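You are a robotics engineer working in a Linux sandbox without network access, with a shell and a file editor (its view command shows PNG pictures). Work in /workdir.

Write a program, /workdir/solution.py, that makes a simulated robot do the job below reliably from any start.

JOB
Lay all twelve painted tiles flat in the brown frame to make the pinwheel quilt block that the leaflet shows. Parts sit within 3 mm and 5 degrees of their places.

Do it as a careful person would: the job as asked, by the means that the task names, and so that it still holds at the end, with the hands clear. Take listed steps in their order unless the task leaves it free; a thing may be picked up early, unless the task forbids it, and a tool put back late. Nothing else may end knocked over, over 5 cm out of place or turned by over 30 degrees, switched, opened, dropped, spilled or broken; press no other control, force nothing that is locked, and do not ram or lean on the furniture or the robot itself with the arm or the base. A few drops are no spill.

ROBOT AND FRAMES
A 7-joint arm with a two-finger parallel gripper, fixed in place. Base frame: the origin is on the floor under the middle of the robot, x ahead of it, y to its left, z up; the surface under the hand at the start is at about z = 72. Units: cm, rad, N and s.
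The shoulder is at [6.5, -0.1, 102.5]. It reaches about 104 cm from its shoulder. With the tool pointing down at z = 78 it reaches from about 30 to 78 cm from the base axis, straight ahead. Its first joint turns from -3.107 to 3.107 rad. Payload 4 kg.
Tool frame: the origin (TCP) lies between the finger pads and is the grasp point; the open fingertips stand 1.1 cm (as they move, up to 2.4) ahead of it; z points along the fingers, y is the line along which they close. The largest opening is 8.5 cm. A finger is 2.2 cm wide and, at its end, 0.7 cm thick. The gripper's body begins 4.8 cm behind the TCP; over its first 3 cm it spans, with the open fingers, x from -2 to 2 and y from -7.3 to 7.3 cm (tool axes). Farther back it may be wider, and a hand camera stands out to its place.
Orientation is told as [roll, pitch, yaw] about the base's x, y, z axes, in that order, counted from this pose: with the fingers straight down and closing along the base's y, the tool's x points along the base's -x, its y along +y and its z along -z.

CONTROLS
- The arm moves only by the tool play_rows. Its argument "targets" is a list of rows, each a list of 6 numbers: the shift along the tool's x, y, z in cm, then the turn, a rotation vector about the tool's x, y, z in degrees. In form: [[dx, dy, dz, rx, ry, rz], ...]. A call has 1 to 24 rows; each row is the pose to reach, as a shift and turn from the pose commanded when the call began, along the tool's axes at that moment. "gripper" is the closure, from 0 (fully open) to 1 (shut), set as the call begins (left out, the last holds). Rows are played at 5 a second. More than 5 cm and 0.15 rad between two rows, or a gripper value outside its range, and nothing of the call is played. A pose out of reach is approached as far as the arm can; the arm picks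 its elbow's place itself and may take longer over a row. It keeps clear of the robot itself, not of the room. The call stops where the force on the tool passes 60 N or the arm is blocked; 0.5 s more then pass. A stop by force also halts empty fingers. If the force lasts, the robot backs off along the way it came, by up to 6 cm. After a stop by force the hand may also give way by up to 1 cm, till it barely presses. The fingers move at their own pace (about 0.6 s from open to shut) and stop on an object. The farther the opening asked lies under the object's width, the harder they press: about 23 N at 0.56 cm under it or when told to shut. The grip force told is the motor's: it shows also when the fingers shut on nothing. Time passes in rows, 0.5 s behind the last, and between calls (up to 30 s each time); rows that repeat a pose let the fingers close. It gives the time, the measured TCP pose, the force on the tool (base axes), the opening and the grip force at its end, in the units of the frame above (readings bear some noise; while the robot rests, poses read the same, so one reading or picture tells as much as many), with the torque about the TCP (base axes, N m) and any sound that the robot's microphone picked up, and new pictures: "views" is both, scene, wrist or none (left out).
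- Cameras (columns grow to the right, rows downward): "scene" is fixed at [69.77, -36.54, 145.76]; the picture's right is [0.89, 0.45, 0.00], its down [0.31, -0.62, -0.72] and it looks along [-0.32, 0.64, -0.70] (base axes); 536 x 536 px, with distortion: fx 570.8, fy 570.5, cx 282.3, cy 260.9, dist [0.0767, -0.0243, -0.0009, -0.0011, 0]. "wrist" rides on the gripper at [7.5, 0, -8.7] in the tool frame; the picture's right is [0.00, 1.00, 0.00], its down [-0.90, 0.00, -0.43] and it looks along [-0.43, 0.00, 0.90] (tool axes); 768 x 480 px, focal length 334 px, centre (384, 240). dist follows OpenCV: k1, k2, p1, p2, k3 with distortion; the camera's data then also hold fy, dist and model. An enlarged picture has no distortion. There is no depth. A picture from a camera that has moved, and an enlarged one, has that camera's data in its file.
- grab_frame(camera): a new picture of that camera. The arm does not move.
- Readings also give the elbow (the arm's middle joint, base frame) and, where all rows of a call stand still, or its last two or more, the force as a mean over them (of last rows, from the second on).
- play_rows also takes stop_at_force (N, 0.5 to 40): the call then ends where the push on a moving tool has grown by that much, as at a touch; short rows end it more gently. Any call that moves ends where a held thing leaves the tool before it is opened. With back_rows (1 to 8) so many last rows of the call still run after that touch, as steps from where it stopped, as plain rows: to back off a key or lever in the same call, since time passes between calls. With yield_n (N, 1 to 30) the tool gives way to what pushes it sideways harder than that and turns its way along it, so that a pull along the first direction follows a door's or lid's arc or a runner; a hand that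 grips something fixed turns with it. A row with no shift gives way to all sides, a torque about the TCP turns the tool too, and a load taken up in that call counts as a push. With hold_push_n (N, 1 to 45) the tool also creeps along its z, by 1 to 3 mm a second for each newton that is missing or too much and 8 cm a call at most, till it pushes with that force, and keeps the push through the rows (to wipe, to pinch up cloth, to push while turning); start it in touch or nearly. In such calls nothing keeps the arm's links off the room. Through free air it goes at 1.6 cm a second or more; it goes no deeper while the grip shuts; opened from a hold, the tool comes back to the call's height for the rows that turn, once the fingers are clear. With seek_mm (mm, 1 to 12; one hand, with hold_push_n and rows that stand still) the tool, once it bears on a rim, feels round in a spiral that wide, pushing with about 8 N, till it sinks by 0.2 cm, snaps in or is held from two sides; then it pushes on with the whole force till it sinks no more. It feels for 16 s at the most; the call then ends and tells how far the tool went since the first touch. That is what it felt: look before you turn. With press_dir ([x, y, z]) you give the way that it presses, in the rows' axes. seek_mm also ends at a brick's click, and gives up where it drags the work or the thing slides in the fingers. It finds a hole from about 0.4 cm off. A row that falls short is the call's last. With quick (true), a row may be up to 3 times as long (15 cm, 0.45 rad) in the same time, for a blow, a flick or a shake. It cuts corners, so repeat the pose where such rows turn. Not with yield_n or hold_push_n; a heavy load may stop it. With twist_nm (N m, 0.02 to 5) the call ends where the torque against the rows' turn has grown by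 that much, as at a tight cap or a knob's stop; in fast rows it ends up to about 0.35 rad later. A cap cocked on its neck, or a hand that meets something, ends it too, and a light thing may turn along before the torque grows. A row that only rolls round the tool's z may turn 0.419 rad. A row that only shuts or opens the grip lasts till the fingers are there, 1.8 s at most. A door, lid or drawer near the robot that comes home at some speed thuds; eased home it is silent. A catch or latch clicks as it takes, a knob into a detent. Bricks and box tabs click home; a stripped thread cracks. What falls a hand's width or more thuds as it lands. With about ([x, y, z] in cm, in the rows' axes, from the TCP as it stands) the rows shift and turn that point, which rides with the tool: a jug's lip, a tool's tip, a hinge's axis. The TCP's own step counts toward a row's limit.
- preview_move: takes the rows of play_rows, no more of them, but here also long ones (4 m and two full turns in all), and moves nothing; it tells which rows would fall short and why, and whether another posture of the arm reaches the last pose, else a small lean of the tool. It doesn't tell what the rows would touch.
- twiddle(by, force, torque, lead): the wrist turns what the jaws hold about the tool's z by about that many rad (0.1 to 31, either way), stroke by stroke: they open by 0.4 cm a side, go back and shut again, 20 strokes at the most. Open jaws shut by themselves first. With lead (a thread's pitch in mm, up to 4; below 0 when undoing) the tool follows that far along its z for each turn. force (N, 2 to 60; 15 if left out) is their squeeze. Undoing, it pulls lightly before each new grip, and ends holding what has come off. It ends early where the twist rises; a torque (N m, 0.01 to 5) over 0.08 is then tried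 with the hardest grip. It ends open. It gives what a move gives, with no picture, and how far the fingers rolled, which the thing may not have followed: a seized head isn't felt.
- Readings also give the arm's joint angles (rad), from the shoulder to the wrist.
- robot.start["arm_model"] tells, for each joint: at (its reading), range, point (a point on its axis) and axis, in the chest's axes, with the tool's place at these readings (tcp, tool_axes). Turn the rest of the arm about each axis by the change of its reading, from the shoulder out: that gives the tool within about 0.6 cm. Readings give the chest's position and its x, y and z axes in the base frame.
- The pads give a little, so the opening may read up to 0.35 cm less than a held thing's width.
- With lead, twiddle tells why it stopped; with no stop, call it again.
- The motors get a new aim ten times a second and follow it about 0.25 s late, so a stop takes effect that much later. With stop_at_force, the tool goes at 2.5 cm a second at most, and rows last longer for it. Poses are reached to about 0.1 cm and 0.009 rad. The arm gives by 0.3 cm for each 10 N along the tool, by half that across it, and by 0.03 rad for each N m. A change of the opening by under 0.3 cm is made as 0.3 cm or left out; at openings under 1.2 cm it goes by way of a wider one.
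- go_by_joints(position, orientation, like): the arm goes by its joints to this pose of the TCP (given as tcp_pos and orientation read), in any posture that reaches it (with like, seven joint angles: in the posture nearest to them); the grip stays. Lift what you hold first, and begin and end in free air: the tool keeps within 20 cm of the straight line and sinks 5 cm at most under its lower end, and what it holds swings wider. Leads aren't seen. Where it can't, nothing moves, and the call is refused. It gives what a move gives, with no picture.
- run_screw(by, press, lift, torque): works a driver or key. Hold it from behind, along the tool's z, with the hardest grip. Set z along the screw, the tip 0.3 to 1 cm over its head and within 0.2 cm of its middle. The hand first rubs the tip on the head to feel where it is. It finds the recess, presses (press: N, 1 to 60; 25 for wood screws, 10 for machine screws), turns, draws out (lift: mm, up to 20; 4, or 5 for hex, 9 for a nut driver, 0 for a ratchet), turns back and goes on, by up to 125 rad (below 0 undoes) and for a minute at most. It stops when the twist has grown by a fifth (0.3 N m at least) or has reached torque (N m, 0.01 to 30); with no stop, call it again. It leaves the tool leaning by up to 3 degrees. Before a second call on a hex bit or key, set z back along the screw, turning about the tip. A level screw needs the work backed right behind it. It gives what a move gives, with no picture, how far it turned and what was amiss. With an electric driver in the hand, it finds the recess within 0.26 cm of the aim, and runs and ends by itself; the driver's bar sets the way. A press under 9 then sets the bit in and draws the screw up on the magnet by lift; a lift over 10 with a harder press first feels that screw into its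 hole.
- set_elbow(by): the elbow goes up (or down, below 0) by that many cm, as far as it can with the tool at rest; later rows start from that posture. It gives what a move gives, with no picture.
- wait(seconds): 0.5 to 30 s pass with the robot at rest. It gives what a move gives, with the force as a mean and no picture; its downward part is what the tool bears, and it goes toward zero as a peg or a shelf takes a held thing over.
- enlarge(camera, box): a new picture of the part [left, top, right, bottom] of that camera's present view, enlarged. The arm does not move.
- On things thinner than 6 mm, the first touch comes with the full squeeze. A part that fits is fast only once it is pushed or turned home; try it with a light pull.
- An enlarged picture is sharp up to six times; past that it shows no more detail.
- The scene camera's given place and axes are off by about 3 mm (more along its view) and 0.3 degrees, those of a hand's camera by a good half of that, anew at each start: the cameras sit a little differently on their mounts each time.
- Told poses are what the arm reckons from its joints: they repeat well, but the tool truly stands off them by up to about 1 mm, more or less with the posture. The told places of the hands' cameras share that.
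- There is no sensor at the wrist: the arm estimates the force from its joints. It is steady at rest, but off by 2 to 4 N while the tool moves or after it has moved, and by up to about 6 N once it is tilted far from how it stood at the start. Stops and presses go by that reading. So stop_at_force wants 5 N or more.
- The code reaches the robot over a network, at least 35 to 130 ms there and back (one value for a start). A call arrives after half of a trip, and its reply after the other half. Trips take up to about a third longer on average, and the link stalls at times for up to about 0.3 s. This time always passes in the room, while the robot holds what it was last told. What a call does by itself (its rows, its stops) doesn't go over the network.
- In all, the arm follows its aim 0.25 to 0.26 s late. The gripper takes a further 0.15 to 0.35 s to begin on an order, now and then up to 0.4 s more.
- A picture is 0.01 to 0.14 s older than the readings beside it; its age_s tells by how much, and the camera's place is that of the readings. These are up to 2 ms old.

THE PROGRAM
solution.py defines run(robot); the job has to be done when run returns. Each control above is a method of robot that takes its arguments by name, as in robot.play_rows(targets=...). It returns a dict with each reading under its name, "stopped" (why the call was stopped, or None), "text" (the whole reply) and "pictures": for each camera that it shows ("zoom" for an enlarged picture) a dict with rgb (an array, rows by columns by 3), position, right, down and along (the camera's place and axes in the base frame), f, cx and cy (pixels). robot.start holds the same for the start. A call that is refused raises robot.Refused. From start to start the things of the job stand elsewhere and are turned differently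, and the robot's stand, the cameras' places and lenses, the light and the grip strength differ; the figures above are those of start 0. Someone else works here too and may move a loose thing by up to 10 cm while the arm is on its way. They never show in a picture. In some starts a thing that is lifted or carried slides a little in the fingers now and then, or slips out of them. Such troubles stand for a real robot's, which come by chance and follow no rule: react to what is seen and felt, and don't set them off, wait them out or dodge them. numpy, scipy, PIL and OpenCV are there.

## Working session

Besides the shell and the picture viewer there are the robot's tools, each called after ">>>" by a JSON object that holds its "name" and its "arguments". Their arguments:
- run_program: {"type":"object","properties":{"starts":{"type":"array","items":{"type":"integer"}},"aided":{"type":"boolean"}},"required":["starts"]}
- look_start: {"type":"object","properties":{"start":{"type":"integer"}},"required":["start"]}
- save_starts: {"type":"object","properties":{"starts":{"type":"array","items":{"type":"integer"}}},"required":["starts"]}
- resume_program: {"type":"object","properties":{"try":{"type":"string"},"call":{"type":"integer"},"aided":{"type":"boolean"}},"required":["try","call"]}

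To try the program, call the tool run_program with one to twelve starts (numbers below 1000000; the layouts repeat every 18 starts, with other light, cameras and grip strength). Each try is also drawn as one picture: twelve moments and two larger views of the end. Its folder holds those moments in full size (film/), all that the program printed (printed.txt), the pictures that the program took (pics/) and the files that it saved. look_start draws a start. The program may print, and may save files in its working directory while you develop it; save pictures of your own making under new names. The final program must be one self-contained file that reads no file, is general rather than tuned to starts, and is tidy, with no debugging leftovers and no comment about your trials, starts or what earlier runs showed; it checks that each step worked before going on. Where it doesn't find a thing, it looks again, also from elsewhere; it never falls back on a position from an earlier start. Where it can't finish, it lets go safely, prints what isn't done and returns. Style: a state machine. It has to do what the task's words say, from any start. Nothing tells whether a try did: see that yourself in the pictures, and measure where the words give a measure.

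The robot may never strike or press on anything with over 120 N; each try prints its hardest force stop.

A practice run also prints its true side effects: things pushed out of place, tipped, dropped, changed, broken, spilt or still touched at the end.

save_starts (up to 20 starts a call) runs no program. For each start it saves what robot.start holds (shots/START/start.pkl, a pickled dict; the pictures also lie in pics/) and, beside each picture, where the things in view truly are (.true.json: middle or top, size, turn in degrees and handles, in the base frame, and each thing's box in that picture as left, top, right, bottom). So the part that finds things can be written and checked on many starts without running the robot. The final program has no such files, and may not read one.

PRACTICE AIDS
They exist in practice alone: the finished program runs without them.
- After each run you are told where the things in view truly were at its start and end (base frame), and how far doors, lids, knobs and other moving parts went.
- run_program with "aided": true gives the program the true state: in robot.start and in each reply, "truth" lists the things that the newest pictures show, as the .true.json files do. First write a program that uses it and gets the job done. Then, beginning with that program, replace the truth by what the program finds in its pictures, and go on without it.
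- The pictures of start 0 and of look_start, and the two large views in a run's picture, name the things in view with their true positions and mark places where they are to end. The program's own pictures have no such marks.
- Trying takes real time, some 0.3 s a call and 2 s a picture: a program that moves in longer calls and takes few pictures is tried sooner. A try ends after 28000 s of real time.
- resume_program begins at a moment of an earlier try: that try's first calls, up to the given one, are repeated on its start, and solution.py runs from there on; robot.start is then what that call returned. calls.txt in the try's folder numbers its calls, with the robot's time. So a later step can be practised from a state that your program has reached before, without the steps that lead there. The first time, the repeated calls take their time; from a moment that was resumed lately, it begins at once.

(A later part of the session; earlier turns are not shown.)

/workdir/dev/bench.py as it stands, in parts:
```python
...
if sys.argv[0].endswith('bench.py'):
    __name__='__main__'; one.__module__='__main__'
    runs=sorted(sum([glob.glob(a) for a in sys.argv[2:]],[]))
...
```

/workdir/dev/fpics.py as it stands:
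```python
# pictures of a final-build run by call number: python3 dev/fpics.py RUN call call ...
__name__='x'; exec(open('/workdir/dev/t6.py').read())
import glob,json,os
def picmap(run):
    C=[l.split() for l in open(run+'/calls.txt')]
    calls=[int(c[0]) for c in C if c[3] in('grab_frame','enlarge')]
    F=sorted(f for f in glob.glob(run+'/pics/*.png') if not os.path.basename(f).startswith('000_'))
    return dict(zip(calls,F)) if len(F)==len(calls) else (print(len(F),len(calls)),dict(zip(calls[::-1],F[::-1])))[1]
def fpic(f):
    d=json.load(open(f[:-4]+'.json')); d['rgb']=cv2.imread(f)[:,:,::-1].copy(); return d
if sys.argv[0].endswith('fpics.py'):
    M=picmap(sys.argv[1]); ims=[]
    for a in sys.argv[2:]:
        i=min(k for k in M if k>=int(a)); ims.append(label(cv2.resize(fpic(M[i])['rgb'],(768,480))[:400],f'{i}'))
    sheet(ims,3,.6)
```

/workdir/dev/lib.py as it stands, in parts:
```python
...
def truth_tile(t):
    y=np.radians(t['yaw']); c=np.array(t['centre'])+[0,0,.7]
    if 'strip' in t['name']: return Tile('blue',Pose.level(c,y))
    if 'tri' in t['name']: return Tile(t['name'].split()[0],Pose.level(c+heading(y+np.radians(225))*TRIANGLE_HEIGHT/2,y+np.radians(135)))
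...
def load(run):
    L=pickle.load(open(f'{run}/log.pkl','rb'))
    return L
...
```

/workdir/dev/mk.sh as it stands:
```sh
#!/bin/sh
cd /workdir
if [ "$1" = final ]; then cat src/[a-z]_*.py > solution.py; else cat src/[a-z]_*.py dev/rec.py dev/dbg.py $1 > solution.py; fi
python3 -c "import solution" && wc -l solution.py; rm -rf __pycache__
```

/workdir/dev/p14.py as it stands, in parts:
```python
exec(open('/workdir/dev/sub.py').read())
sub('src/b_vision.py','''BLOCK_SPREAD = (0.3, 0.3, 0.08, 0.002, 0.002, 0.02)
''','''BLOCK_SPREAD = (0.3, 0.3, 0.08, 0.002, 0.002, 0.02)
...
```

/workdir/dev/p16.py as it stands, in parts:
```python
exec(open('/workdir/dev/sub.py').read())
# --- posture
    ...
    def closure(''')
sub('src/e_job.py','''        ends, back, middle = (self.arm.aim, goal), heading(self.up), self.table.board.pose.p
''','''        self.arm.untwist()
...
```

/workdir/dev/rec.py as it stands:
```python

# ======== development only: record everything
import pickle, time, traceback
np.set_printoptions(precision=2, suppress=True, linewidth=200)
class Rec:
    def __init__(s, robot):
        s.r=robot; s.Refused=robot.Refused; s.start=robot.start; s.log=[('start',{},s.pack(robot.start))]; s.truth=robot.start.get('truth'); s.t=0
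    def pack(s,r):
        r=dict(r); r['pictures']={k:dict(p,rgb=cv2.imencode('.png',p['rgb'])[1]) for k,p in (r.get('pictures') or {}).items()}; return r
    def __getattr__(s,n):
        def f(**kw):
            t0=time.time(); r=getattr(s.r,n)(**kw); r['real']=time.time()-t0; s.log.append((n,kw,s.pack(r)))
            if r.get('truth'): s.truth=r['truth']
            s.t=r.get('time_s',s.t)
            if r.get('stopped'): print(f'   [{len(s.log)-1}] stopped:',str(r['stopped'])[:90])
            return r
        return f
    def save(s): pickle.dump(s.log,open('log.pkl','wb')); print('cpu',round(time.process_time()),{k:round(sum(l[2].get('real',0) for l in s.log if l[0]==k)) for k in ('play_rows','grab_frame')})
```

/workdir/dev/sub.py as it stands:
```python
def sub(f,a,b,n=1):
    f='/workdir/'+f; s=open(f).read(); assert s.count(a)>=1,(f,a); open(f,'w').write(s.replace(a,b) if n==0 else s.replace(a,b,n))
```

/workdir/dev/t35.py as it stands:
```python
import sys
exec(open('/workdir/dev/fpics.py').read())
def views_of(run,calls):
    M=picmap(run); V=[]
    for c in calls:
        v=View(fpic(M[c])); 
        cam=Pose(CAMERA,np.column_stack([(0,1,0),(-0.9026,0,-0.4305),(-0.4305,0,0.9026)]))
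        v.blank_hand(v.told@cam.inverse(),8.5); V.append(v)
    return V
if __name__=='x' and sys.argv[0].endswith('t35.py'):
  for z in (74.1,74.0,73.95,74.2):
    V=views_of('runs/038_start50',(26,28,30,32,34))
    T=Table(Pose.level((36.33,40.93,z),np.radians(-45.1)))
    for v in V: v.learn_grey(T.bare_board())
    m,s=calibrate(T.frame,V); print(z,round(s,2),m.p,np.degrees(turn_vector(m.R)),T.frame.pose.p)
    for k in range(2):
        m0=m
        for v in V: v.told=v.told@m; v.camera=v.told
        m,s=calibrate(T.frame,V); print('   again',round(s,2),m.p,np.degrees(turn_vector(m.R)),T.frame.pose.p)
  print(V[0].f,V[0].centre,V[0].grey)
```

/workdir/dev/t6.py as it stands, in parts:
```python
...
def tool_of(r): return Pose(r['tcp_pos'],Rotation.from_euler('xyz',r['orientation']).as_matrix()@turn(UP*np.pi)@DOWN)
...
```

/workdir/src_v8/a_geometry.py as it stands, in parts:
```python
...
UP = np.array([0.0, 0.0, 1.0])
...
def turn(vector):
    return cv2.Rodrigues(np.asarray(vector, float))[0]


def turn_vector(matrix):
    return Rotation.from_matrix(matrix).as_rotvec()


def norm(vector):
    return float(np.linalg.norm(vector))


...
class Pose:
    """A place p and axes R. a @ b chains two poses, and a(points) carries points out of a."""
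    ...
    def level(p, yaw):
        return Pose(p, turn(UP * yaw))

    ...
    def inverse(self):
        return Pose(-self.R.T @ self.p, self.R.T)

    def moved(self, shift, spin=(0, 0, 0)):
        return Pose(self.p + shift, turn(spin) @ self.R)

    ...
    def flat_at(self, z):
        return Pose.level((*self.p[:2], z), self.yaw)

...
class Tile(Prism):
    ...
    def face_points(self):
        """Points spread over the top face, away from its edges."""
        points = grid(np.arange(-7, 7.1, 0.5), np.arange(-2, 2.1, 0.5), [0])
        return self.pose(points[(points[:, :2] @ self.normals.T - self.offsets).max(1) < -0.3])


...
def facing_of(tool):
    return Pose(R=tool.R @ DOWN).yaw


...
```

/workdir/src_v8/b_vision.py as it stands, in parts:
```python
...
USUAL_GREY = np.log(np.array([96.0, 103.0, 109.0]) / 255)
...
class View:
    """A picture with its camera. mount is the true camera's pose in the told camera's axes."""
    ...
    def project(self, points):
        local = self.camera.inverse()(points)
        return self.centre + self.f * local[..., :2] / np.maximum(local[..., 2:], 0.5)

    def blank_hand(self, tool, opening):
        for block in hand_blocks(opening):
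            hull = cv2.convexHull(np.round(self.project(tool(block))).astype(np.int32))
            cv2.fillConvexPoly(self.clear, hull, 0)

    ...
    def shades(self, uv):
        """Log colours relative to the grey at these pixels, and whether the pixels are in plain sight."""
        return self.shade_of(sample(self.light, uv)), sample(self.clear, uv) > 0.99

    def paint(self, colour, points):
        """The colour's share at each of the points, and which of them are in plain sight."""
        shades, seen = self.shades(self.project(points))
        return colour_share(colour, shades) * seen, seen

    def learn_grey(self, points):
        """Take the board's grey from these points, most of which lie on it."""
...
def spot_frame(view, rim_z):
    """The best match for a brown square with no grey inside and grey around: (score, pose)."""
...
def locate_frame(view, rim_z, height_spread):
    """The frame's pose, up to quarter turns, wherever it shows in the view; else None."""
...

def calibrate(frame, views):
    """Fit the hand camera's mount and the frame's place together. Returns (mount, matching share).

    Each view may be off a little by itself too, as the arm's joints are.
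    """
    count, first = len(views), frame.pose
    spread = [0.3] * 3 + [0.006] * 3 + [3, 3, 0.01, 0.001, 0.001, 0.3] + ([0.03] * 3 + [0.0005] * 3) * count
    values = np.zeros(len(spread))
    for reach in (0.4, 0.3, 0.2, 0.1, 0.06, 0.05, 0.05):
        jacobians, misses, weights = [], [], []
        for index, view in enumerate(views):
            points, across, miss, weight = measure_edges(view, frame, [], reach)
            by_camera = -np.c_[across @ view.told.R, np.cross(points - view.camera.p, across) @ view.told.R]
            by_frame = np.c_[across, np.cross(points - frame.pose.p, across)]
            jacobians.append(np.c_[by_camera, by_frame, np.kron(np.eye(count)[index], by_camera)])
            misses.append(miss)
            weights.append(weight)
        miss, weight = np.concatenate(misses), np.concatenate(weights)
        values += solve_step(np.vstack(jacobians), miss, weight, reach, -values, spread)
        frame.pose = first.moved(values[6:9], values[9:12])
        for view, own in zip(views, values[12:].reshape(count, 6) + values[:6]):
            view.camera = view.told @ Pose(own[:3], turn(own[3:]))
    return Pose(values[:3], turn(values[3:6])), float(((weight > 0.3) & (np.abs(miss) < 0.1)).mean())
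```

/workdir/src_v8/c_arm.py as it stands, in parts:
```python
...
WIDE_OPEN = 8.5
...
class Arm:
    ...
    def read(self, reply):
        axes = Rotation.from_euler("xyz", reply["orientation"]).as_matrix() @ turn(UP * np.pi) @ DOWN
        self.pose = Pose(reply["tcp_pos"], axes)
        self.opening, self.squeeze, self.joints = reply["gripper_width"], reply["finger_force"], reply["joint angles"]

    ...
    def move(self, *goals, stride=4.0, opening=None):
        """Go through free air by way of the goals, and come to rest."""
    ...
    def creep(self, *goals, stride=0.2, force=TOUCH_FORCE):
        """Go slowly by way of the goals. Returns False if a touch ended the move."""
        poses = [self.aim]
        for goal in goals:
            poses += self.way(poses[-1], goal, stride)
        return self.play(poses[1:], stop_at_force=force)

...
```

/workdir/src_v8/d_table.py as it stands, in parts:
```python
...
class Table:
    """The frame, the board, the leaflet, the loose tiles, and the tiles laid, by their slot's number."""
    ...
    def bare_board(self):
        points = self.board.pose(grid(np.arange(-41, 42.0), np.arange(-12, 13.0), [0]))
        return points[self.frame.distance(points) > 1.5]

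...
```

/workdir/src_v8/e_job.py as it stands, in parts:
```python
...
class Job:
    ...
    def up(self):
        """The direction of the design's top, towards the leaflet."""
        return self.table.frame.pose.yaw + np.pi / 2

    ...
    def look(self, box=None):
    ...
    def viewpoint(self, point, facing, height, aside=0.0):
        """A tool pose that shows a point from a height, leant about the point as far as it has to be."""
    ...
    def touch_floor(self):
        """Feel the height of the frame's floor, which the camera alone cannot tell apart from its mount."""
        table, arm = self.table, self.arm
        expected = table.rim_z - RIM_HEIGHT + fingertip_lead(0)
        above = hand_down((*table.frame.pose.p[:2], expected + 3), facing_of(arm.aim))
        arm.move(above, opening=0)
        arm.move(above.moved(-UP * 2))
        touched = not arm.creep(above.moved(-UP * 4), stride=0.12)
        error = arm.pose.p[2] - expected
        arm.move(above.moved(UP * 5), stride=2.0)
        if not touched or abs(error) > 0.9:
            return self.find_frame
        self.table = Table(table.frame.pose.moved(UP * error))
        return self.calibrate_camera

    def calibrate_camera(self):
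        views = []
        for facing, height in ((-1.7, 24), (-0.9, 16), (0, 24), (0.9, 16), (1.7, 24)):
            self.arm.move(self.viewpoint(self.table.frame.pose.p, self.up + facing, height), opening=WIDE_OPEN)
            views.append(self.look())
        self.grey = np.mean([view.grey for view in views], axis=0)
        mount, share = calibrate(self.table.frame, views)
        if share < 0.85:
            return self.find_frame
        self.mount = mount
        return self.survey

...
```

```bash
cd /workdir && ls shots | wc -l; ls shots | tr '\n' ' '; cat > dev/t36.py <<'E'
import sys
exec(open('/workdir/dev/t35.py').read())
import pickle
def calib_calls(run):
    C=[l.split() for l in open(run+'/calls.txt')]
    g=[int(c[0]) for c in C if c[3]=='grab_frame']
    for i in range(1,len(g)-4):
        if g[i+4]-g[i]==8: return g[i-1],g[i:i+5]
if sys.argv[0].endswith('t36.py'):
  out={}
  for run in sorted(glob.glob('runs/029_*')+glob.glob('runs/038_*')+glob.glob('runs/037_*')+glob.glob('runs/034_*')):
    c0,cs=calib_calls(run); V=views_of(run,[c0]+cs)
    f=locate_frame(V[0],74.1,1.0); z0=f.p[2]
    T=Table(f.flat_at(74.1)); W=V[1:]
    for v in W: v.learn_grey(T.bare_board())
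    told=[v.told for v in W]; M=Pose()
    for k in range(4):
        m,s=calibrate(T.frame,W); M=M@m
        for v in W: v.told=v.told@m; v.camera=v.told
    out[run]=(M,T.frame.pose)
    print(run[5:],'z0 %.2f'%(z0-74.1),round(s,2),M.p.round(2),np.degrees(turn_vector(M.R)).round(2),W[0].grey.round(2))
  pickle.dump({k:(a.p,a.R,b.p,b.R) for k,(a,b) in out.items()},open('dev/mounts.pkl','wb'))
E
python3 dev/t36.py
```

```text
36
0 1 10 11 12 13 14 15 16 17 18 19 2 20 21 22 23 24 25 26 27 28 29 3 30 31 32 33 34 35 4 5 6 7 8 9 029_start38 z0 0.40 1.0 [-0.05 -0.09  0.37] [ 0.11 -0.11  0.48] [-1.02 -1.01 -1.01]
029_start39 z0 -0.24 1.0 [-0.01 -0.01 -0.26] [ 0.08 -0.07 -0.05] [-0.86 -0.84 -0.79]
029_start40 z0 0.07 1.0 [-0.02  0.21  0.2 ] [-0.17  0.08 -0.05] [-0.97 -0.95 -0.93]
029_start41 z0 0.13 1.0 [-0.03  0.04  0.12] [-0.01 -0.11  0.15] [-1.15 -1.11 -1.05]
029_start42 z0 -0.11 0.99 [-0.03 -0.11 -0.28] [ 0.23 -0.02  0.06] [-1.17 -1.11 -1.03]
029_start43 z0 -0.02 1.0 [ 0.15  0.03 -0.05] [ 0.12 -0.05 -0.04] [-1.11 -1.02 -0.94]
029_start44 z0 -0.26 1.0 [-0.02  0.   -0.26] [-0.07 -0.09  0.02] [-1.13 -1.07 -0.98]
029_start45 z0 0.33 1.0 [-0.13 -0.16  0.2 ] [ 0.23  0.26 -0.1 ] [-0.91 -0.87 -0.84]
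029_start46 z0 0.01 1.0 [0.03 0.29 0.16] [-0.02 -0.2   0.1 ] [-1.1  -1.08 -1.08]
034_start0 z0 -0.35 1.0 [ 0.23 -0.01 -0.32] [-0.25 -0.04  0.13] [-1.15 -1.12 -1.11]
034_start3 z0 0.07 1.0 [0.07 0.15 0.15] [-0.13 -0.2   0.  ] [-1.09 -1.05 -0.99]
034_start5 z0 0.40 1.0 [-0.12 -0.08  0.38] [0.02 0.27 0.04] [-1.16 -1.11 -0.99]
034_start6 z0 -0.15 1.0 [-0.02  0.03 -0.11] [ 0.08  0.02 -0.07] [-0.59 -0.54 -0.51]
034_start7 z0 0.26 1.0 [-0.05  0.09  0.31] [ 0.05 -0.16  0.15] [-0.98 -0.94 -0.89]
034_start8 z0 0.05 0.99 [0.01 0.05 0.03] [ 0.15 -0.28  0.09] [-1.28 -1.21 -1.19]
037_start1 z0 0.15 1.0 [0.13 0.02 0.13] [ 0.2   0.05 -0.22] [-1.19 -1.14 -1.07]
037_start10 z0 -0.23 0.99 [-0.06  0.08 -0.25] [0.08 0.1  0.11] [-1.04 -1.   -0.97]
037_start11 z0 0.26 1.0 [0.04 0.12 0.28] [0.13 0.12 0.12] [-0.84 -0.76 -0.7 ]
037_start2 z0 -0.24 1.0 [ 0.04  0.1  -0.2 ] [-0.07 -0.21  0.19] [-1.16 -1.09 -1.01]
037_start4 z0 -0.06 1.0 [ 0.07  0.01 -0.02] [-0.15  0.11  0.1 ] [-1.03 -0.95 -0.88]
037_start9 z0 -0.04 1.0 [-0.11  0.03 -0.03] [ 0.07 -0.01 -0.23] [-0.88 -0.74 -0.62]
038_start47 z0 0.07 1.0 [-0.08 -0.11 -0.02] [0.04 0.15 0.08] [-1.09 -1.   -0.93]
038_start48 z0 0.10 1.0 [ 0.01 -0.11  0.08] [-0.14 -0.04 -0.01] [-1.11 -1.06 -1.02]
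038_start49 z0 0.11 1.0 [-0.08 -0.14 -0.  ] [ 0.16 -0.09  0.11] [-1.02 -0.91 -0.81]
038_start50 z0 0.72 1.0 [0.15 0.02 0.78] [ 0.18  0.01 -0.09] [-1.09 -1.01 -0.92]
038_start51 z0 0.12 1.0 [ 0.01 -0.1   0.09] [ 0.01 -0.06  0.05] [-1.01 -0.93 -0.85]
038_start52 z0 -0.02 1.0 [-0.07  0.06  0.02] [-0.02 -0.03  0.12] [-0.91 -0.85 -0.76]
038_start53 z0 -0.23 1.0 [-0.03 -0.14 -0.34] [ 0.07 -0.01  0.17] [-0.98 -0.93 -0.89]
038_start54 z0 0.29 1.0 [-0.21  0.    0.27] [0.17 0.09 0.05] [-1.1  -1.05 -1.01]
038_start55 z0 -0.22 1.0 [-0.14  0.05 -0.2 ] [0.06 0.06 0.05] [-0.96 -0.87 -0.75]
038_start56 z0 0.09 1.0 [-0.12  0.05  0.15] [-0.02  0.19 -0.11] [-0.86 -0.85 -0.8 ]
038_start57 z0 -0.18 1.0 [ 0.05  0.15 -0.1 ] [-0.01 -0.   -0.16] [-1.   -0.95 -0.89]
038_start58 z0 -0.05 1.0 [-0.03 -0.   -0.1 ] [ 0.13 -0.26  0.5 ] [-1.12 -1.04 -0.96]
```

```bash
cd /workdir && nproc && cat > dev/t37.py <<'E'
import sys,inspect as I
exec(open('/workdir/dev/t36.py').read())
from multiprocessing import Pool
cv2.setNumThreads(1)
MM=pickle.load(open('dev/mounts.pkl','rb'))
src=open('src/b_vision.py').read(); src=src[src.index('def calibrate('):]
import re
VAR={'old':(0.4, 0.3, 0.2, 0.1, 0.06, 0.05, 0.05),'w1':(1.0,0.7,0.5,0.4,0.3,0.2,0.1,0.06,0.05,0.05),'w2':(0.8,0.8,0.6,0.6,0.4,0.4,0.3,0.2,0.1,0.06,0.05,0.05)}
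FN={}
for k,r in VAR.items():
    d=dict(globals()); exec(re.sub(r'for reach in .*:',f'for reach in {r}:',src),d); FN[k]=d['calibrate']
def job(a):
    run,seed=a; r=np.random.default_rng(seed); p,R,fp,fR=MM[run]; true=Pose(p,R)
    dz=r.choice([-1.3,-1,-.7,.7,1,1.3]); m=Pose((*r.normal(size=2)*.18,dz),turn(r.normal(size=3)*np.radians(.25)))
    c0,cs=calib_calls(run); V=views_of(run,[c0]+cs)
    for v in V: v.told=v.told@true@m.inverse(); v.camera=v.told
    f=locate_frame(V[0],74.1,1.0)
    if f is None: return dz,None,{}
    res={}
    for k in FN:
      for guess in (0,1):
        e=74.1-f.p[2]; al=V[0].told.R[:,2]; d=e/al[2]*guess
        T=Table(f.moved(al*d).flat_at(74.1)); W=V[1:]; g=Pose((0,0,d))
        for v in W: v.camera=v.told@g; v.learn_grey(T.bare_board())
        told=[v.told for v in W]
        for v in W: v.told=v.camera
        mm,s=FN[k](T.frame,W)
        for v,t in zip(W,told): v.told=t
        res[k,guess]=(s,norm((g@mm).p-m.p))
    return dz,f.p[2]-74.1,res
if __name__=='x':
    __name__='__main__'
    with Pool(6) as P: R=P.map(job,[(run,i*100+k) for i,run in enumerate(MM) for k in range(3)])
    for dz in (-1.3,-1,-.7,.7,1,1.3):
        S=[r for r in R if r[0]==dz]; ok=[r for r in S if r[1] is not None]
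        print(dz,len(S),'found',len(ok),'z0 err',np.round(np.percentile([r[1] for r in ok],[0,50,100]),2),{f'{k[0]}{k[1]}':sum(r[2][k][0]>.85 and r[2][k][1]<.1 for r in ok) for k in ok[0][2]},'false',sum(v[0]>.85 and v[1]>.1 for r in ok for v in r[2].values()))
E
time python3 dev/t37.py
```

```text
2Traceback (most recent call last):
  File "/workdir/dev/t37.py", line 33, in <module>
    with Pool(6) as P: R=P.map(job,[(run,i*100+k) for i,run in enumerate(MM) for k in range(3)])
                         ~~~~~^^^^^^^^^^^^^^^^^^^^^^^^^^^^^^^^^^^^^^^^^^^^^^^^^^^^^^^^^^^^^^^^^^
    return self._map_async(func, iterable, mapstar, chunksize).get()
           ~~~~~~~~~~~~~~~~~~~~~~~~~~~~~~~~~~~~~~~~~~~~~~~~~~~~~~~^^
    raise self._value
    put(task)
    ~~~^^^^^^
    self._send_bytes(_ForkingPickler.dumps(obj))
                     ~~~~~~~~~~~~~~~~~~~~~^^^^^
    cls(buf, protocol).dump(obj)
    ~~~~~~~~~~~~~~~~~~~~~~~^^^^^
_pickle.PicklingError: Can't pickle <function job at 0x7f1be3b93880>: import of module 'x' failed

real	0m0.259s
user	0m0.367s
sys	0m0.066s
```

```bash
cd /workdir && sed -i 's/    with Pool(6) as P: R=P.map(job,\(.*\))$/    R=list(map(job,\1))/' dev/t37.py && time python3 dev/t37.py
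```

```text
-1.3 16 found 16 z0 err [-1.4  -1.15 -1.08] {'old0': 2, 'old1': 8, 'w10': 16, 'w11': 16, 'w20': 16, 'w21': 16} false 2
-1 20 found 20 z0 err [-1.03 -0.88 -0.65] {'old0': 8, 'old1': 15, 'w10': 20, 'w11': 20, 'w20': 20, 'w21': 20} false 1
-0.7 17 found 17 z0 err [-0.8  -0.63 -0.5 ] {'old0': 11, 'old1': 13, 'w10': 17, 'w11': 17, 'w20': 17, 'w21': 17} false 2
0.7 10 found 10 z0 err [0.53 0.66 0.76] {'old0': 3, 'old1': 7, 'w10': 10, 'w11': 10, 'w20': 10, 'w21': 10} false 0
1 17 found 17 z0 err [0.74 0.87 1.12] {'old0': 0, 'old1': 12, 'w10': 15, 'w11': 17, 'w20': 17, 'w21': 17} false 4
1.3 19 found 19 z0 err [1.02 1.15 1.49] {'old0': 0, 'old1': 16, 'w10': 5, 'w11': 19, 'w20': 16, 'w21': 19} false 6
real	6m53.348s
user	11m46.737s
sys	0m4.440s
```

```bash
cd /workdir && cat > dev/p17.py <<'E'
exec(open('dev/sub.py').read())
sub('src/b_vision.py','for reach in (0.4, 0.3, 0.2, 0.1, 0.06, 0.05, 0.05):','for reach in (0.8, 0.8, 0.6, 0.6, 0.4, 0.4, 0.3, 0.2, 0.1, 0.06, 0.05, 0.05):')
sub('src/e_job.py','''expected + 3), facing_of(arm.aim))
        arm.move(above, opening=0)
        arm.move(above.moved(-UP * 2))
        touched = not arm.creep(above.moved(-UP * 4), stride=0.12)
        error = arm.pose.p[2] - expected
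        arm.move(above.moved(UP * 5), stride=2.0)
        if not touched or abs(error) > 0.9:''','''expected + 4), facing_of(arm.aim))
        arm.move(above, opening=0)
        arm.move(above.moved(-UP * 2))
        touched = not arm.creep(above.moved(-UP * 6), stride=0.12)
        error = arm.pose.p[2] - expected
        arm.move(above.moved(UP * 4), stride=2.0)
        if not touched or abs(error) > 1.5:''')
sub('src/e_job.py','''    def calibrate_camera(self):
        views = []
        for facing, height in ((-1.7, 24), (-0.9, 16), (0, 24), (0.9, 16), (1.7, 24)):
            self.arm.move(self.viewpoint(self.table.frame.pose.p, self.up + facing, height), opening=WIDE_OPEN)
            views.append(self.look())
        self.grey = np.mean([view.grey for view in views], axis=0)
        mount, share = calibrate(self.table.frame, views)
        if share < 0.85:
''','''    def calibrate_camera(self):
        """Find the hand camera's mount from five views of the frame; later rounds look from higher up."""
        frame, views, rounds = self.table.frame, [], self.tries["start"] - 1
        for facing, height in ((-1.7, 24), (-0.9, 16), (0, 24), (0.9, 16), (1.7, 24)):
            self.arm.move(self.viewpoint(frame.pose.p, self.up + facing, height + 2 * rounds), opening=WIDE_OPEN)
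            views.append(self.look())
        self.grey = np.mean([view.grey for view in views], axis=0)
        mount, share = calibrate(frame, views)
        if share < 0.92 - 0.04 * rounds:
''')
E
python3 dev/p17.py; diff -r src src_v8 | head -60
```

```text
diff -r src/b_vision.py src_v8/b_vision.py
396c396
<     for reach in (0.8, 0.8, 0.6, 0.6, 0.4, 0.4, 0.3, 0.2, 0.1, 0.06, 0.05, 0.05):
---
>     for reach in (0.4, 0.3, 0.2, 0.1, 0.06, 0.05, 0.05):
diff -r src/e_job.py src_v8/e_job.py
316c316
<         above = hand_down((*table.frame.pose.p[:2], expected + 4), facing_of(arm.aim))
---
>         above = hand_down((*table.frame.pose.p[:2], expected + 3), facing_of(arm.aim))
319c319
<         touched = not arm.creep(above.moved(-UP * 6), stride=0.12)
---
>         touched = not arm.creep(above.moved(-UP * 4), stride=0.12)
321,322c321,322
<         arm.move(above.moved(UP * 4), stride=2.0)
<         if not touched or abs(error) > 1.5:
---
>         arm.move(above.moved(UP * 5), stride=2.0)
>         if not touched or abs(error) > 0.9:
328,329c328
<         """Find the hand camera's mount from five views of the frame; later rounds look from higher up."""
<         frame, views, rounds = self.table.frame, [], self.tries["start"] - 1
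---
>         views = []
331c330
<             self.arm.move(self.viewpoint(frame.pose.p, self.up + facing, height + 2 * rounds), opening=WIDE_OPEN)
---
>             self.arm.move(self.viewpoint(self.table.frame.pose.p, self.up + facing, height), opening=WIDE_OPEN)
334,335c333,334
<         mount, share = calibrate(frame, views)
<         if share < 0.92 - 0.04 * rounds:
---
>         mount, share = calibrate(self.table.frame, views)
>         if share < 0.85:
```

>>> {"name": "save_starts", "arguments": {"starts": [1000,1001,1002,1003,1004,1005,1006,1007,1008,1009,1010,1011,1012,1013,1014,1015,1016,1017,1018,1019]}}

```text
shots/1000: start.pkl, pics/000_scene.true.json, pics/000_wrist.true.json
shots/1001: start.pkl, pics/000_scene.true.json, pics/000_wrist.true.json
shots/1002: start.pkl, pics/000_scene.true.json, pics/000_wrist.true.json
shots/1003: start.pkl, pics/000_scene.true.json, pics/000_wrist.true.json
shots/1004: start.pkl, pics/000_scene.true.json, pics/000_wrist.true.json
shots/1005: start.pkl, pics/000_scene.true.json, pics/000_wrist.true.json
shots/1006: start.pkl, pics/000_scene.true.json, pics/000_wrist.true.json
shots/1007: start.pkl, pics/000_scene.true.json, pics/000_wrist.true.json
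shots/1008: start.pkl, pics/000_scene.true.json, pics/000_wrist.true.json
shots/1009: start.pkl, pics/000_scene.true.json, pics/000_wrist.true.json
shots/1010: start.pkl, pics/000_scene.true.json, pics/000_wrist.true.json
shots/1011: start.pkl, pics/000_scene.true.json, pics/000_wrist.true.json
shots/1012: start.pkl, pics/000_scene.true.json, pics/000_wrist.true.json
shots/1013: start.pkl, pics/000_scene.true.json, pics/000_wrist.true.json
shots/1014: start.pkl, pics/000_scene.true.json, pics/000_wrist.true.json
shots/1015: start.pkl, pics/000_scene.true.json, pics/000_wrist.true.json
shots/1016: start.pkl, pics/000_scene.true.json, pics/000_wrist.true.json
shots/1017: start.pkl, pics/000_scene.true.json, pics/000_wrist.true.json
shots/1018: start.pkl, pics/000_scene.true.json, pics/000_wrist.true.json
shots/1019: start.pkl, pics/000_scene.true.json, pics/000_wrist.true.json
```

>>> {"name": "save_starts", "arguments": {"starts": [1020,1021,1022,1023,1024,1025,1026,1027,1028,1029,1030,1031,1032,1033,1034,1035,1036,1037,1038,1039]}}

```text
shots/1020: start.pkl, pics/000_scene.true.json, pics/000_wrist.true.json
shots/1021: start.pkl, pics/000_scene.true.json, pics/000_wrist.true.json
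shots/1022: start.pkl, pics/000_scene.true.json, pics/000_wrist.true.json
shots/1023: start.pkl, pics/000_scene.true.json, pics/000_wrist.true.json
shots/1024: start.pkl, pics/000_scene.true.json, pics/000_wrist.true.json
shots/1025: start.pkl, pics/000_scene.true.json, pics/000_wrist.true.json
shots/1026: start.pkl, pics/000_scene.true.json, pics/000_wrist.true.json
shots/1027: start.pkl, pics/000_scene.true.json, pics/000_wrist.true.json
shots/1028: start.pkl, pics/000_scene.true.json, pics/000_wrist.true.json
shots/1029: start.pkl, pics/000_scene.true.json, pics/000_wrist.true.json
shots/1030: start.pkl, pics/000_scene.true.json, pics/000_wrist.true.json
shots/1031: start.pkl, pics/000_scene.true.json, pics/000_wrist.true.json
shots/1032: start.pkl, pics/000_scene.true.json, pics/000_wrist.true.json
shots/1033: start.pkl, pics/000_scene.true.json, pics/000_wrist.true.json
shots/1034: start.pkl, pics/000_scene.true.json, pics/000_wrist.true.json
shots/1035: start.pkl, pics/000_scene.true.json, pics/000_wrist.true.json
shots/1036: start.pkl, pics/000_scene.true.json, pics/000_wrist.true.json
shots/1037: start.pkl, pics/000_scene.true.json, pics/000_wrist.true.json
shots/1038: start.pkl, pics/000_scene.true.json, pics/000_wrist.true.json
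shots/1039: start.pkl, pics/000_scene.true.json, pics/000_wrist.true.json
```

>>> {"name": "save_starts", "arguments": {"starts": [1040,1041,1042,1043,1044,1045,1046,1047,1048,1049,1050,1051,1052,1053,1054,1055,1056,1057,1058,1059]}}

```text
shots/1040: start.pkl, pics/000_scene.true.json, pics/000_wrist.true.json
shots/1041: start.pkl, pics/000_scene.true.json, pics/000_wrist.true.json
shots/1042: start.pkl, pics/000_scene.true.json, pics/000_wrist.true.json
shots/1043: start.pkl, pics/000_scene.true.json, pics/000_wrist.true.json
shots/1044: start.pkl, pics/000_scene.true.json, pics/000_wrist.true.json
shots/1045: start.pkl, pics/000_scene.true.json, pics/000_wrist.true.json
shots/1046: start.pkl, pics/000_scene.true.json, pics/000_wrist.true.json
shots/1047: start.pkl, pics/000_scene.true.json, pics/000_wrist.true.json
shots/1048: start.pkl, pics/000_scene.true.json, pics/000_wrist.true.json
shots/1049: start.pkl, pics/000_scene.true.json, pics/000_wrist.true.json
shots/1050: start.pkl, pics/000_scene.true.json, pics/000_wrist.true.json
shots/1051: start.pkl, pics/000_scene.true.json, pics/000_wrist.true.json
shots/1052: start.pkl, pics/000_scene.true.json, pics/000_wrist.true.json
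shots/1053: start.pkl, pics/000_scene.true.json, pics/000_wrist.true.json
shots/1054: start.pkl, pics/000_scene.true.json, pics/000_wrist.true.json
shots/1055: start.pkl, pics/000_scene.true.json, pics/000_wrist.true.json
shots/1056: start.pkl, pics/000_scene.true.json, pics/000_wrist.true.json
shots/1057: start.pkl, pics/000_scene.true.json, pics/000_wrist.true.json
shots/1058: start.pkl, pics/000_scene.true.json, pics/000_wrist.true.json
shots/1059: start.pkl, pics/000_scene.true.json, pics/000_wrist.true.json
```

>>> {"name": "save_starts", "arguments": {"starts": [1060,1061,1062,1063,1064,1065,1066,1067,1068,1069,1070,1071,1072,1073,1074,1075,1076,1077,1078,1079]}}

```text
shots/1060: start.pkl, pics/000_scene.true.json, pics/000_wrist.true.json
shots/1061: start.pkl, pics/000_scene.true.json, pics/000_wrist.true.json
shots/1062: start.pkl, pics/000_scene.true.json, pics/000_wrist.true.json
shots/1063: start.pkl, pics/000_scene.true.json, pics/000_wrist.true.json
shots/1064: start.pkl, pics/000_scene.true.json, pics/000_wrist.true.json
shots/1065: start.pkl, pics/000_scene.true.json, pics/000_wrist.true.json
shots/1066: start.pkl, pics/000_scene.true.json, pics/000_wrist.true.json
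shots/1067: start.pkl, pics/000_scene.true.json, pics/000_wrist.true.json
shots/1068: start.pkl, pics/000_scene.true.json, pics/000_wrist.true.json
shots/1069: start.pkl, pics/000_scene.true.json, pics/000_wrist.true.json
shots/1070: start.pkl, pics/000_scene.true.json, pics/000_wrist.true.json
shots/1071: start.pkl, pics/000_scene.true.json, pics/000_wrist.true.json
shots/1072: start.pkl, pics/000_scene.true.json, pics/000_wrist.true.json
shots/1073: start.pkl, pics/000_scene.true.json, pics/000_wrist.true.json
shots/1074: start.pkl, pics/000_scene.true.json, pics/000_wrist.true.json
shots/1075: start.pkl, pics/000_scene.true.json, pics/000_wrist.true.json
shots/1076: start.pkl, pics/000_scene.true.json, pics/000_wrist.true.json
shots/1077: start.pkl, pics/000_scene.true.json, pics/000_wrist.true.json
shots/1078: start.pkl, pics/000_scene.true.json, pics/000_wrist.true.json
shots/1079: start.pkl, pics/000_scene.true.json, pics/000_wrist.true.json
```

>>> {"name": "save_starts", "arguments": {"starts": [1080,1081,1082,1083,1084,1085,1086,1087,1088,1089,1090,1091,1092,1093,1094,1095,1096,1097,1098,1099]}}

```text
shots/1080: start.pkl, pics/000_scene.true.json, pics/000_wrist.true.json
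shots/1081: start.pkl, pics/000_scene.true.json, pics/000_wrist.true.json
shots/1082: start.pkl, pics/000_scene.true.json, pics/000_wrist.true.json
shots/1083: start.pkl, pics/000_scene.true.json, pics/000_wrist.true.json
shots/1084: start.pkl, pics/000_scene.true.json, pics/000_wrist.true.json
shots/1085: start.pkl, pics/000_scene.true.json, pics/000_wrist.true.json
shots/1086: start.pkl, pics/000_scene.true.json, pics/000_wrist.true.json
shots/1087: start.pkl, pics/000_scene.true.json, pics/000_wrist.true.json
shots/1088: start.pkl, pics/000_scene.true.json, pics/000_wrist.true.json
shots/1089: start.pkl, pics/000_scene.true.json, pics/000_wrist.true.json
shots/1090: start.pkl, pics/000_scene.true.json, pics/000_wrist.true.json
shots/1091: start.pkl, pics/000_scene.true.json, pics/000_wrist.true.json
shots/1092: start.pkl, pics/000_scene.true.json, pics/000_wrist.true.json
shots/1093: start.pkl, pics/000_scene.true.json, pics/000_wrist.true.json
shots/1094: start.pkl, pics/000_scene.true.json, pics/000_wrist.true.json
shots/1095: start.pkl, pics/000_scene.true.json, pics/000_wrist.true.json
shots/1096: start.pkl, pics/000_scene.true.json, pics/000_wrist.true.json
shots/1097: start.pkl, pics/000_scene.true.json, pics/000_wrist.true.json
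shots/1098: start.pkl, pics/000_scene.true.json, pics/000_wrist.true.json
shots/1099: start.pkl, pics/000_scene.true.json, pics/000_wrist.true.json
```

>>> {"name": "save_starts", "arguments": {"starts": [1100,1101,1102,1103,1104,1105,1106,1107,1108,1109,1110,1111,1112,1113,1114,1115,1116,1117,1118,1119]}}

```text
shots/1100: start.pkl, pics/000_scene.true.json, pics/000_wrist.true.json
shots/1101: start.pkl, pics/000_scene.true.json, pics/000_wrist.true.json
shots/1102: start.pkl, pics/000_scene.true.json, pics/000_wrist.true.json
shots/1103: start.pkl, pics/000_scene.true.json, pics/000_wrist.true.json
shots/1104: start.pkl, pics/000_scene.true.json, pics/000_wrist.true.json
shots/1105: start.pkl, pics/000_scene.true.json, pics/000_wrist.true.json
shots/1106: start.pkl, pics/000_scene.true.json, pics/000_wrist.true.json
shots/1107: start.pkl, pics/000_scene.true.json, pics/000_wrist.true.json
shots/1108: start.pkl, pics/000_scene.true.json, pics/000_wrist.true.json
shots/1109: start.pkl, pics/000_scene.true.json, pics/000_wrist.true.json
shots/1110: start.pkl, pics/000_scene.true.json, pics/000_wrist.true.json
shots/1111: start.pkl, pics/000_scene.true.json, pics/000_wrist.true.json
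shots/1112: start.pkl, pics/000_scene.true.json, pics/000_wrist.true.json
shots/1113: start.pkl, pics/000_scene.true.json, pics/000_wrist.true.json
shots/1114: start.pkl, pics/000_scene.true.json, pics/000_wrist.true.json
shots/1115: start.pkl, pics/000_scene.true.json, pics/000_wrist.true.json
shots/1116: start.pkl, pics/000_scene.true.json, pics/000_wrist.true.json
shots/1117: start.pkl, pics/000_scene.true.json, pics/000_wrist.true.json
shots/1118: start.pkl, pics/000_scene.true.json, pics/000_wrist.true.json
shots/1119: start.pkl, pics/000_scene.true.json, pics/000_wrist.true.json
```

```bash
cd /workdir; python3 - <<'E'
import json,pickle
print(open('shots/1000/pics/000_wrist.true.json').read()[:500])
d=pickle.load(open('shots/1000/start.pkl','rb')); print(d.keys(), d['tcp_pos'])
E
```

```text
{"time_s": 0.0, "things": [{"name": "border strip", "centre": [12.2, 67.0, 73.3], "size": [14.3, 2.3, 1.4], "yaw": 46.0, "tilt": 0, "foot_top_z": [72.6, 74.0]}, {"name": "red triangle tile", "centre": [30.2, 66.1, 73.3], "size": [5.9, 5.9, 1.4], "yaw": 131.0, "tilt": 0, "foot_top_z": [72.6, 74.0]}, {"name": "cream triangle tile", "centre": [33.7, 25.1, 73.1], "size": [5.9, 5.9, 1.4], "yaw": -139.0, "tilt": 9, "foot_top_z": [71.9, 74.3], "box": [355, 87, 402, 180]}, {"name": "border strip", "cent
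dict_keys(['stopped', 'text', 'time_s', 'tcp_pos', 'orientation', 'force', 'wrist_torque', 'gripper_width', 'finger_force', 'joint angles', 'elbow', 'chest position', 'chest axes', 'pictures', 'arm_model']) [36.57, 27.54, 97.25]
```

```bash
cd /workdir && cat > dev/t38.py <<'E'
__name__='x'; exec(open('/workdir/dev/t6.py').read())
rows={}
for n in list(range(36))+list(range(1000,1120)):
    d=pickle.load(open(f'shots/{n}/start.pkl','rb'))
    T=[]
    for c in ('wrist','scene'):
        for t in json.load(open(f'shots/{n}/pics/000_{c}.true.json'))['things']:
            if not any(t['name']==u['name'] and t['centre']==u['centre'] for u in T): T.append(t)
    f=[t for t in T if t['name']=='block frame']
    row={}
    sv=View(d['pictures']['scene']); s,g=spot_frame(sv,74.1); row['sscore']=s
    if f:
        f=f[0]; tb=Table(Pose.level((*f['centre'][:2],74.1),np.radians(f['yaw']))); row['serr']=norm(g.p-tb.frame.pose.p)
        v=View(d['pictures']['wrist']); v.blank_hand(tool_of(d),8.5)
        pts=tb.bare_board(); pts=pts[v.camera.inverse()(pts)[:,2]>5]
        v.learn_grey(pts); seen=v.shades(v.project(pts))[1].sum()
        if seen>150:
            row['learn']=float((v.grey!=USUAL_GREY).any()); row['g']=v.grey[1]; row['r-g']=v.grey[0]-v.grey[1]; row['b-g']=v.grey[2]-v.grey[1]
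            for t in T:
                tile=truth_tile(t)
                if tile and t['tilt']<3 and (v.camera.inverse()(tile.pose.p)[2]>5):
                    sh,se=v.paint(tile.colour,tile.face_points())
                    if se.all(): row[tile.colour]=min(row.get(tile.colour,1),np.median(sh))
    im=d['pictures']['wrist']['rgb'].astype(np.float32).mean(2)
    hp=im-cv2.GaussianBlur(im,(0,0),2); row['grain']=np.percentile(cv2.blur(hp**2,(15,15))[im>50],5)**.5
    g1=np.hypot(*np.gradient(cv2.GaussianBlur(im,(0,0),.6))); g2=np.hypot(*np.gradient(cv2.GaussianBlur(im,(0,0),2.5)))
    row['sharp']=np.percentile(g1,99.7)/np.percentile(g2,99.7); row['f']=d['pictures']['wrist']['f']; row['mean']=im.mean(); row['sat']=(d['pictures']['wrist']['rgb'].max(2)>=253).mean()
    rows[n]=row
pickle.dump(rows,open('dev/rows.pkl','wb'))
for k in sorted({k for r in rows.values() for k in r}):
    S=sorted((r[k],n) for n,r in rows.items() if k in r)
    print(k,len(S),'low',[(n,round(float(x),2)) for x,n in S[:5]],'med',round(float(S[len(S)//2][0]),2),'high',[(n,round(float(x),2)) for x,n in S[-5:]])
E
time python3 dev/t38.py
```

```text
b-g 130 low [(1001, -0.02), (1109, -0.01), (1093, -0.01), (22, -0.0), (1078, 0.0)] med 0.07 high [(1010, 0.13), (1116, 0.13), (1076, 0.14), (31, 0.14), (1042, 0.14)]
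blue 86 low [(0, 1.0), (1, 1.0), (2, 1.0), (3, 1.0), (5, 1.0)] med 1.0 high [(1112, 1.0), (1114, 1.0), (1117, 1.0), (1118, 1.0), (1119, 1.0)]
cream 119 low [(0, 1.0), (1, 1.0), (2, 1.0), (3, 1.0), (4, 1.0)] med 1.0 high [(1114, 1.0), (1116, 1.0), (1117, 1.0), (1118, 1.0), (1119, 1.0)]
f 156 low [(0, 334.5), (1, 334.5), (2, 334.5), (3, 334.5), (4, 334.5)] med 334.5 high [(1115, 334.5), (1116, 334.5), (1117, 334.5), (1118, 334.5), (1119, 334.5)]
g 130 low [(28, -1.3), (1040, -1.23), (1095, -1.15), (1114, -1.15), (1071, -1.15)] med -0.97 high [(1011, -0.71), (1029, -0.69), (1026, -0.67), (16, -0.64), (6, -0.46)]
grain 156 low [(1108, 0.67), (1110, 0.73), (1082, 0.78), (1093, 0.79), (1040, 0.83)] med 1.58 high [(34, 2.6), (1044, 2.63), (1067, 2.65), (1074, 2.7), (12, 2.8)]
learn 130 low [(0, 1.0), (1, 1.0), (2, 1.0), (3, 1.0), (4, 1.0)] med 1.0 high [(1114, 1.0), (1116, 1.0), (1117, 1.0), (1118, 1.0), (1119, 1.0)]
mean 156 low [(28, 61.73), (1040, 71.28), (1095, 72.09), (1071, 72.48), (1087, 72.87)] med 93.05 high [(16, 127.31), (1029, 128.18), (1109, 129.38), (1026, 132.2), (6, 152.84)]
r-g 130 low [(1042, -0.19), (35, -0.15), (1075, -0.13), (1053, -0.13), (1069, -0.13)] med -0.06 high [(19, 0.01), (1001, 0.01), (22, 0.01), (1109, 0.02), (1078, 0.03)]
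red 111 low [(0, 1.0), (1, 1.0), (2, 1.0), (3, 1.0), (4, 1.0)] med 1.0 high [(1114, 1.0), (1116, 1.0), (1117, 1.0), (1118, 1.0), (1119, 1.0)]
sat 156 low [(0, 0.0), (1, 0.0), (2, 0.0), (3, 0.0), (4, 0.0)] med 0.0 high [(1029, 0.01), (16, 0.01), (1026, 0.07), (1109, 0.13), (6, 0.24)]
serr 130 low [(1021, 0.14), (8, 0.14), (1053, 0.14), (16, 0.22), (17, 0.22)] med 0.85 high [(1047, 1.89), (1011, 1.91), (1051, 2.02), (1077, 2.12), (1081, 2.47)]
sharp 156 low [(1012, 1.99), (26, 2.01), (1110, 2.09), (1003, 2.11), (20, 2.14)] med 2.7 high [(31, 3.36), (14, 3.42), (1004, 3.44), (1114, 3.45), (1024, 3.46)]
sscore 156 low [(1064, 0.32), (1093, 0.33), (1007, 0.48), (1028, 0.53), (1096, 0.54)] med 0.89 high [(27, 0.97), (16, 0.97), (1074, 0.97), (1002, 0.98), (1035, 0.98)]
yellow 121 low [(0, 1.0), (1, 1.0), (2, 1.0), (3, 1.0), (4, 1.0)] med 1.0 high [(1111, 1.0), (1114, 1.0), (1116, 1.0), (1117, 1.0), (1118, 1.0)]
real	2m42.137s
user	2m41.090s
sys	0m1.016s
```

```bash
cd /workdir && cp -r src src_v9 && dev/mk.sh
```

```text
1846 solution.py
```

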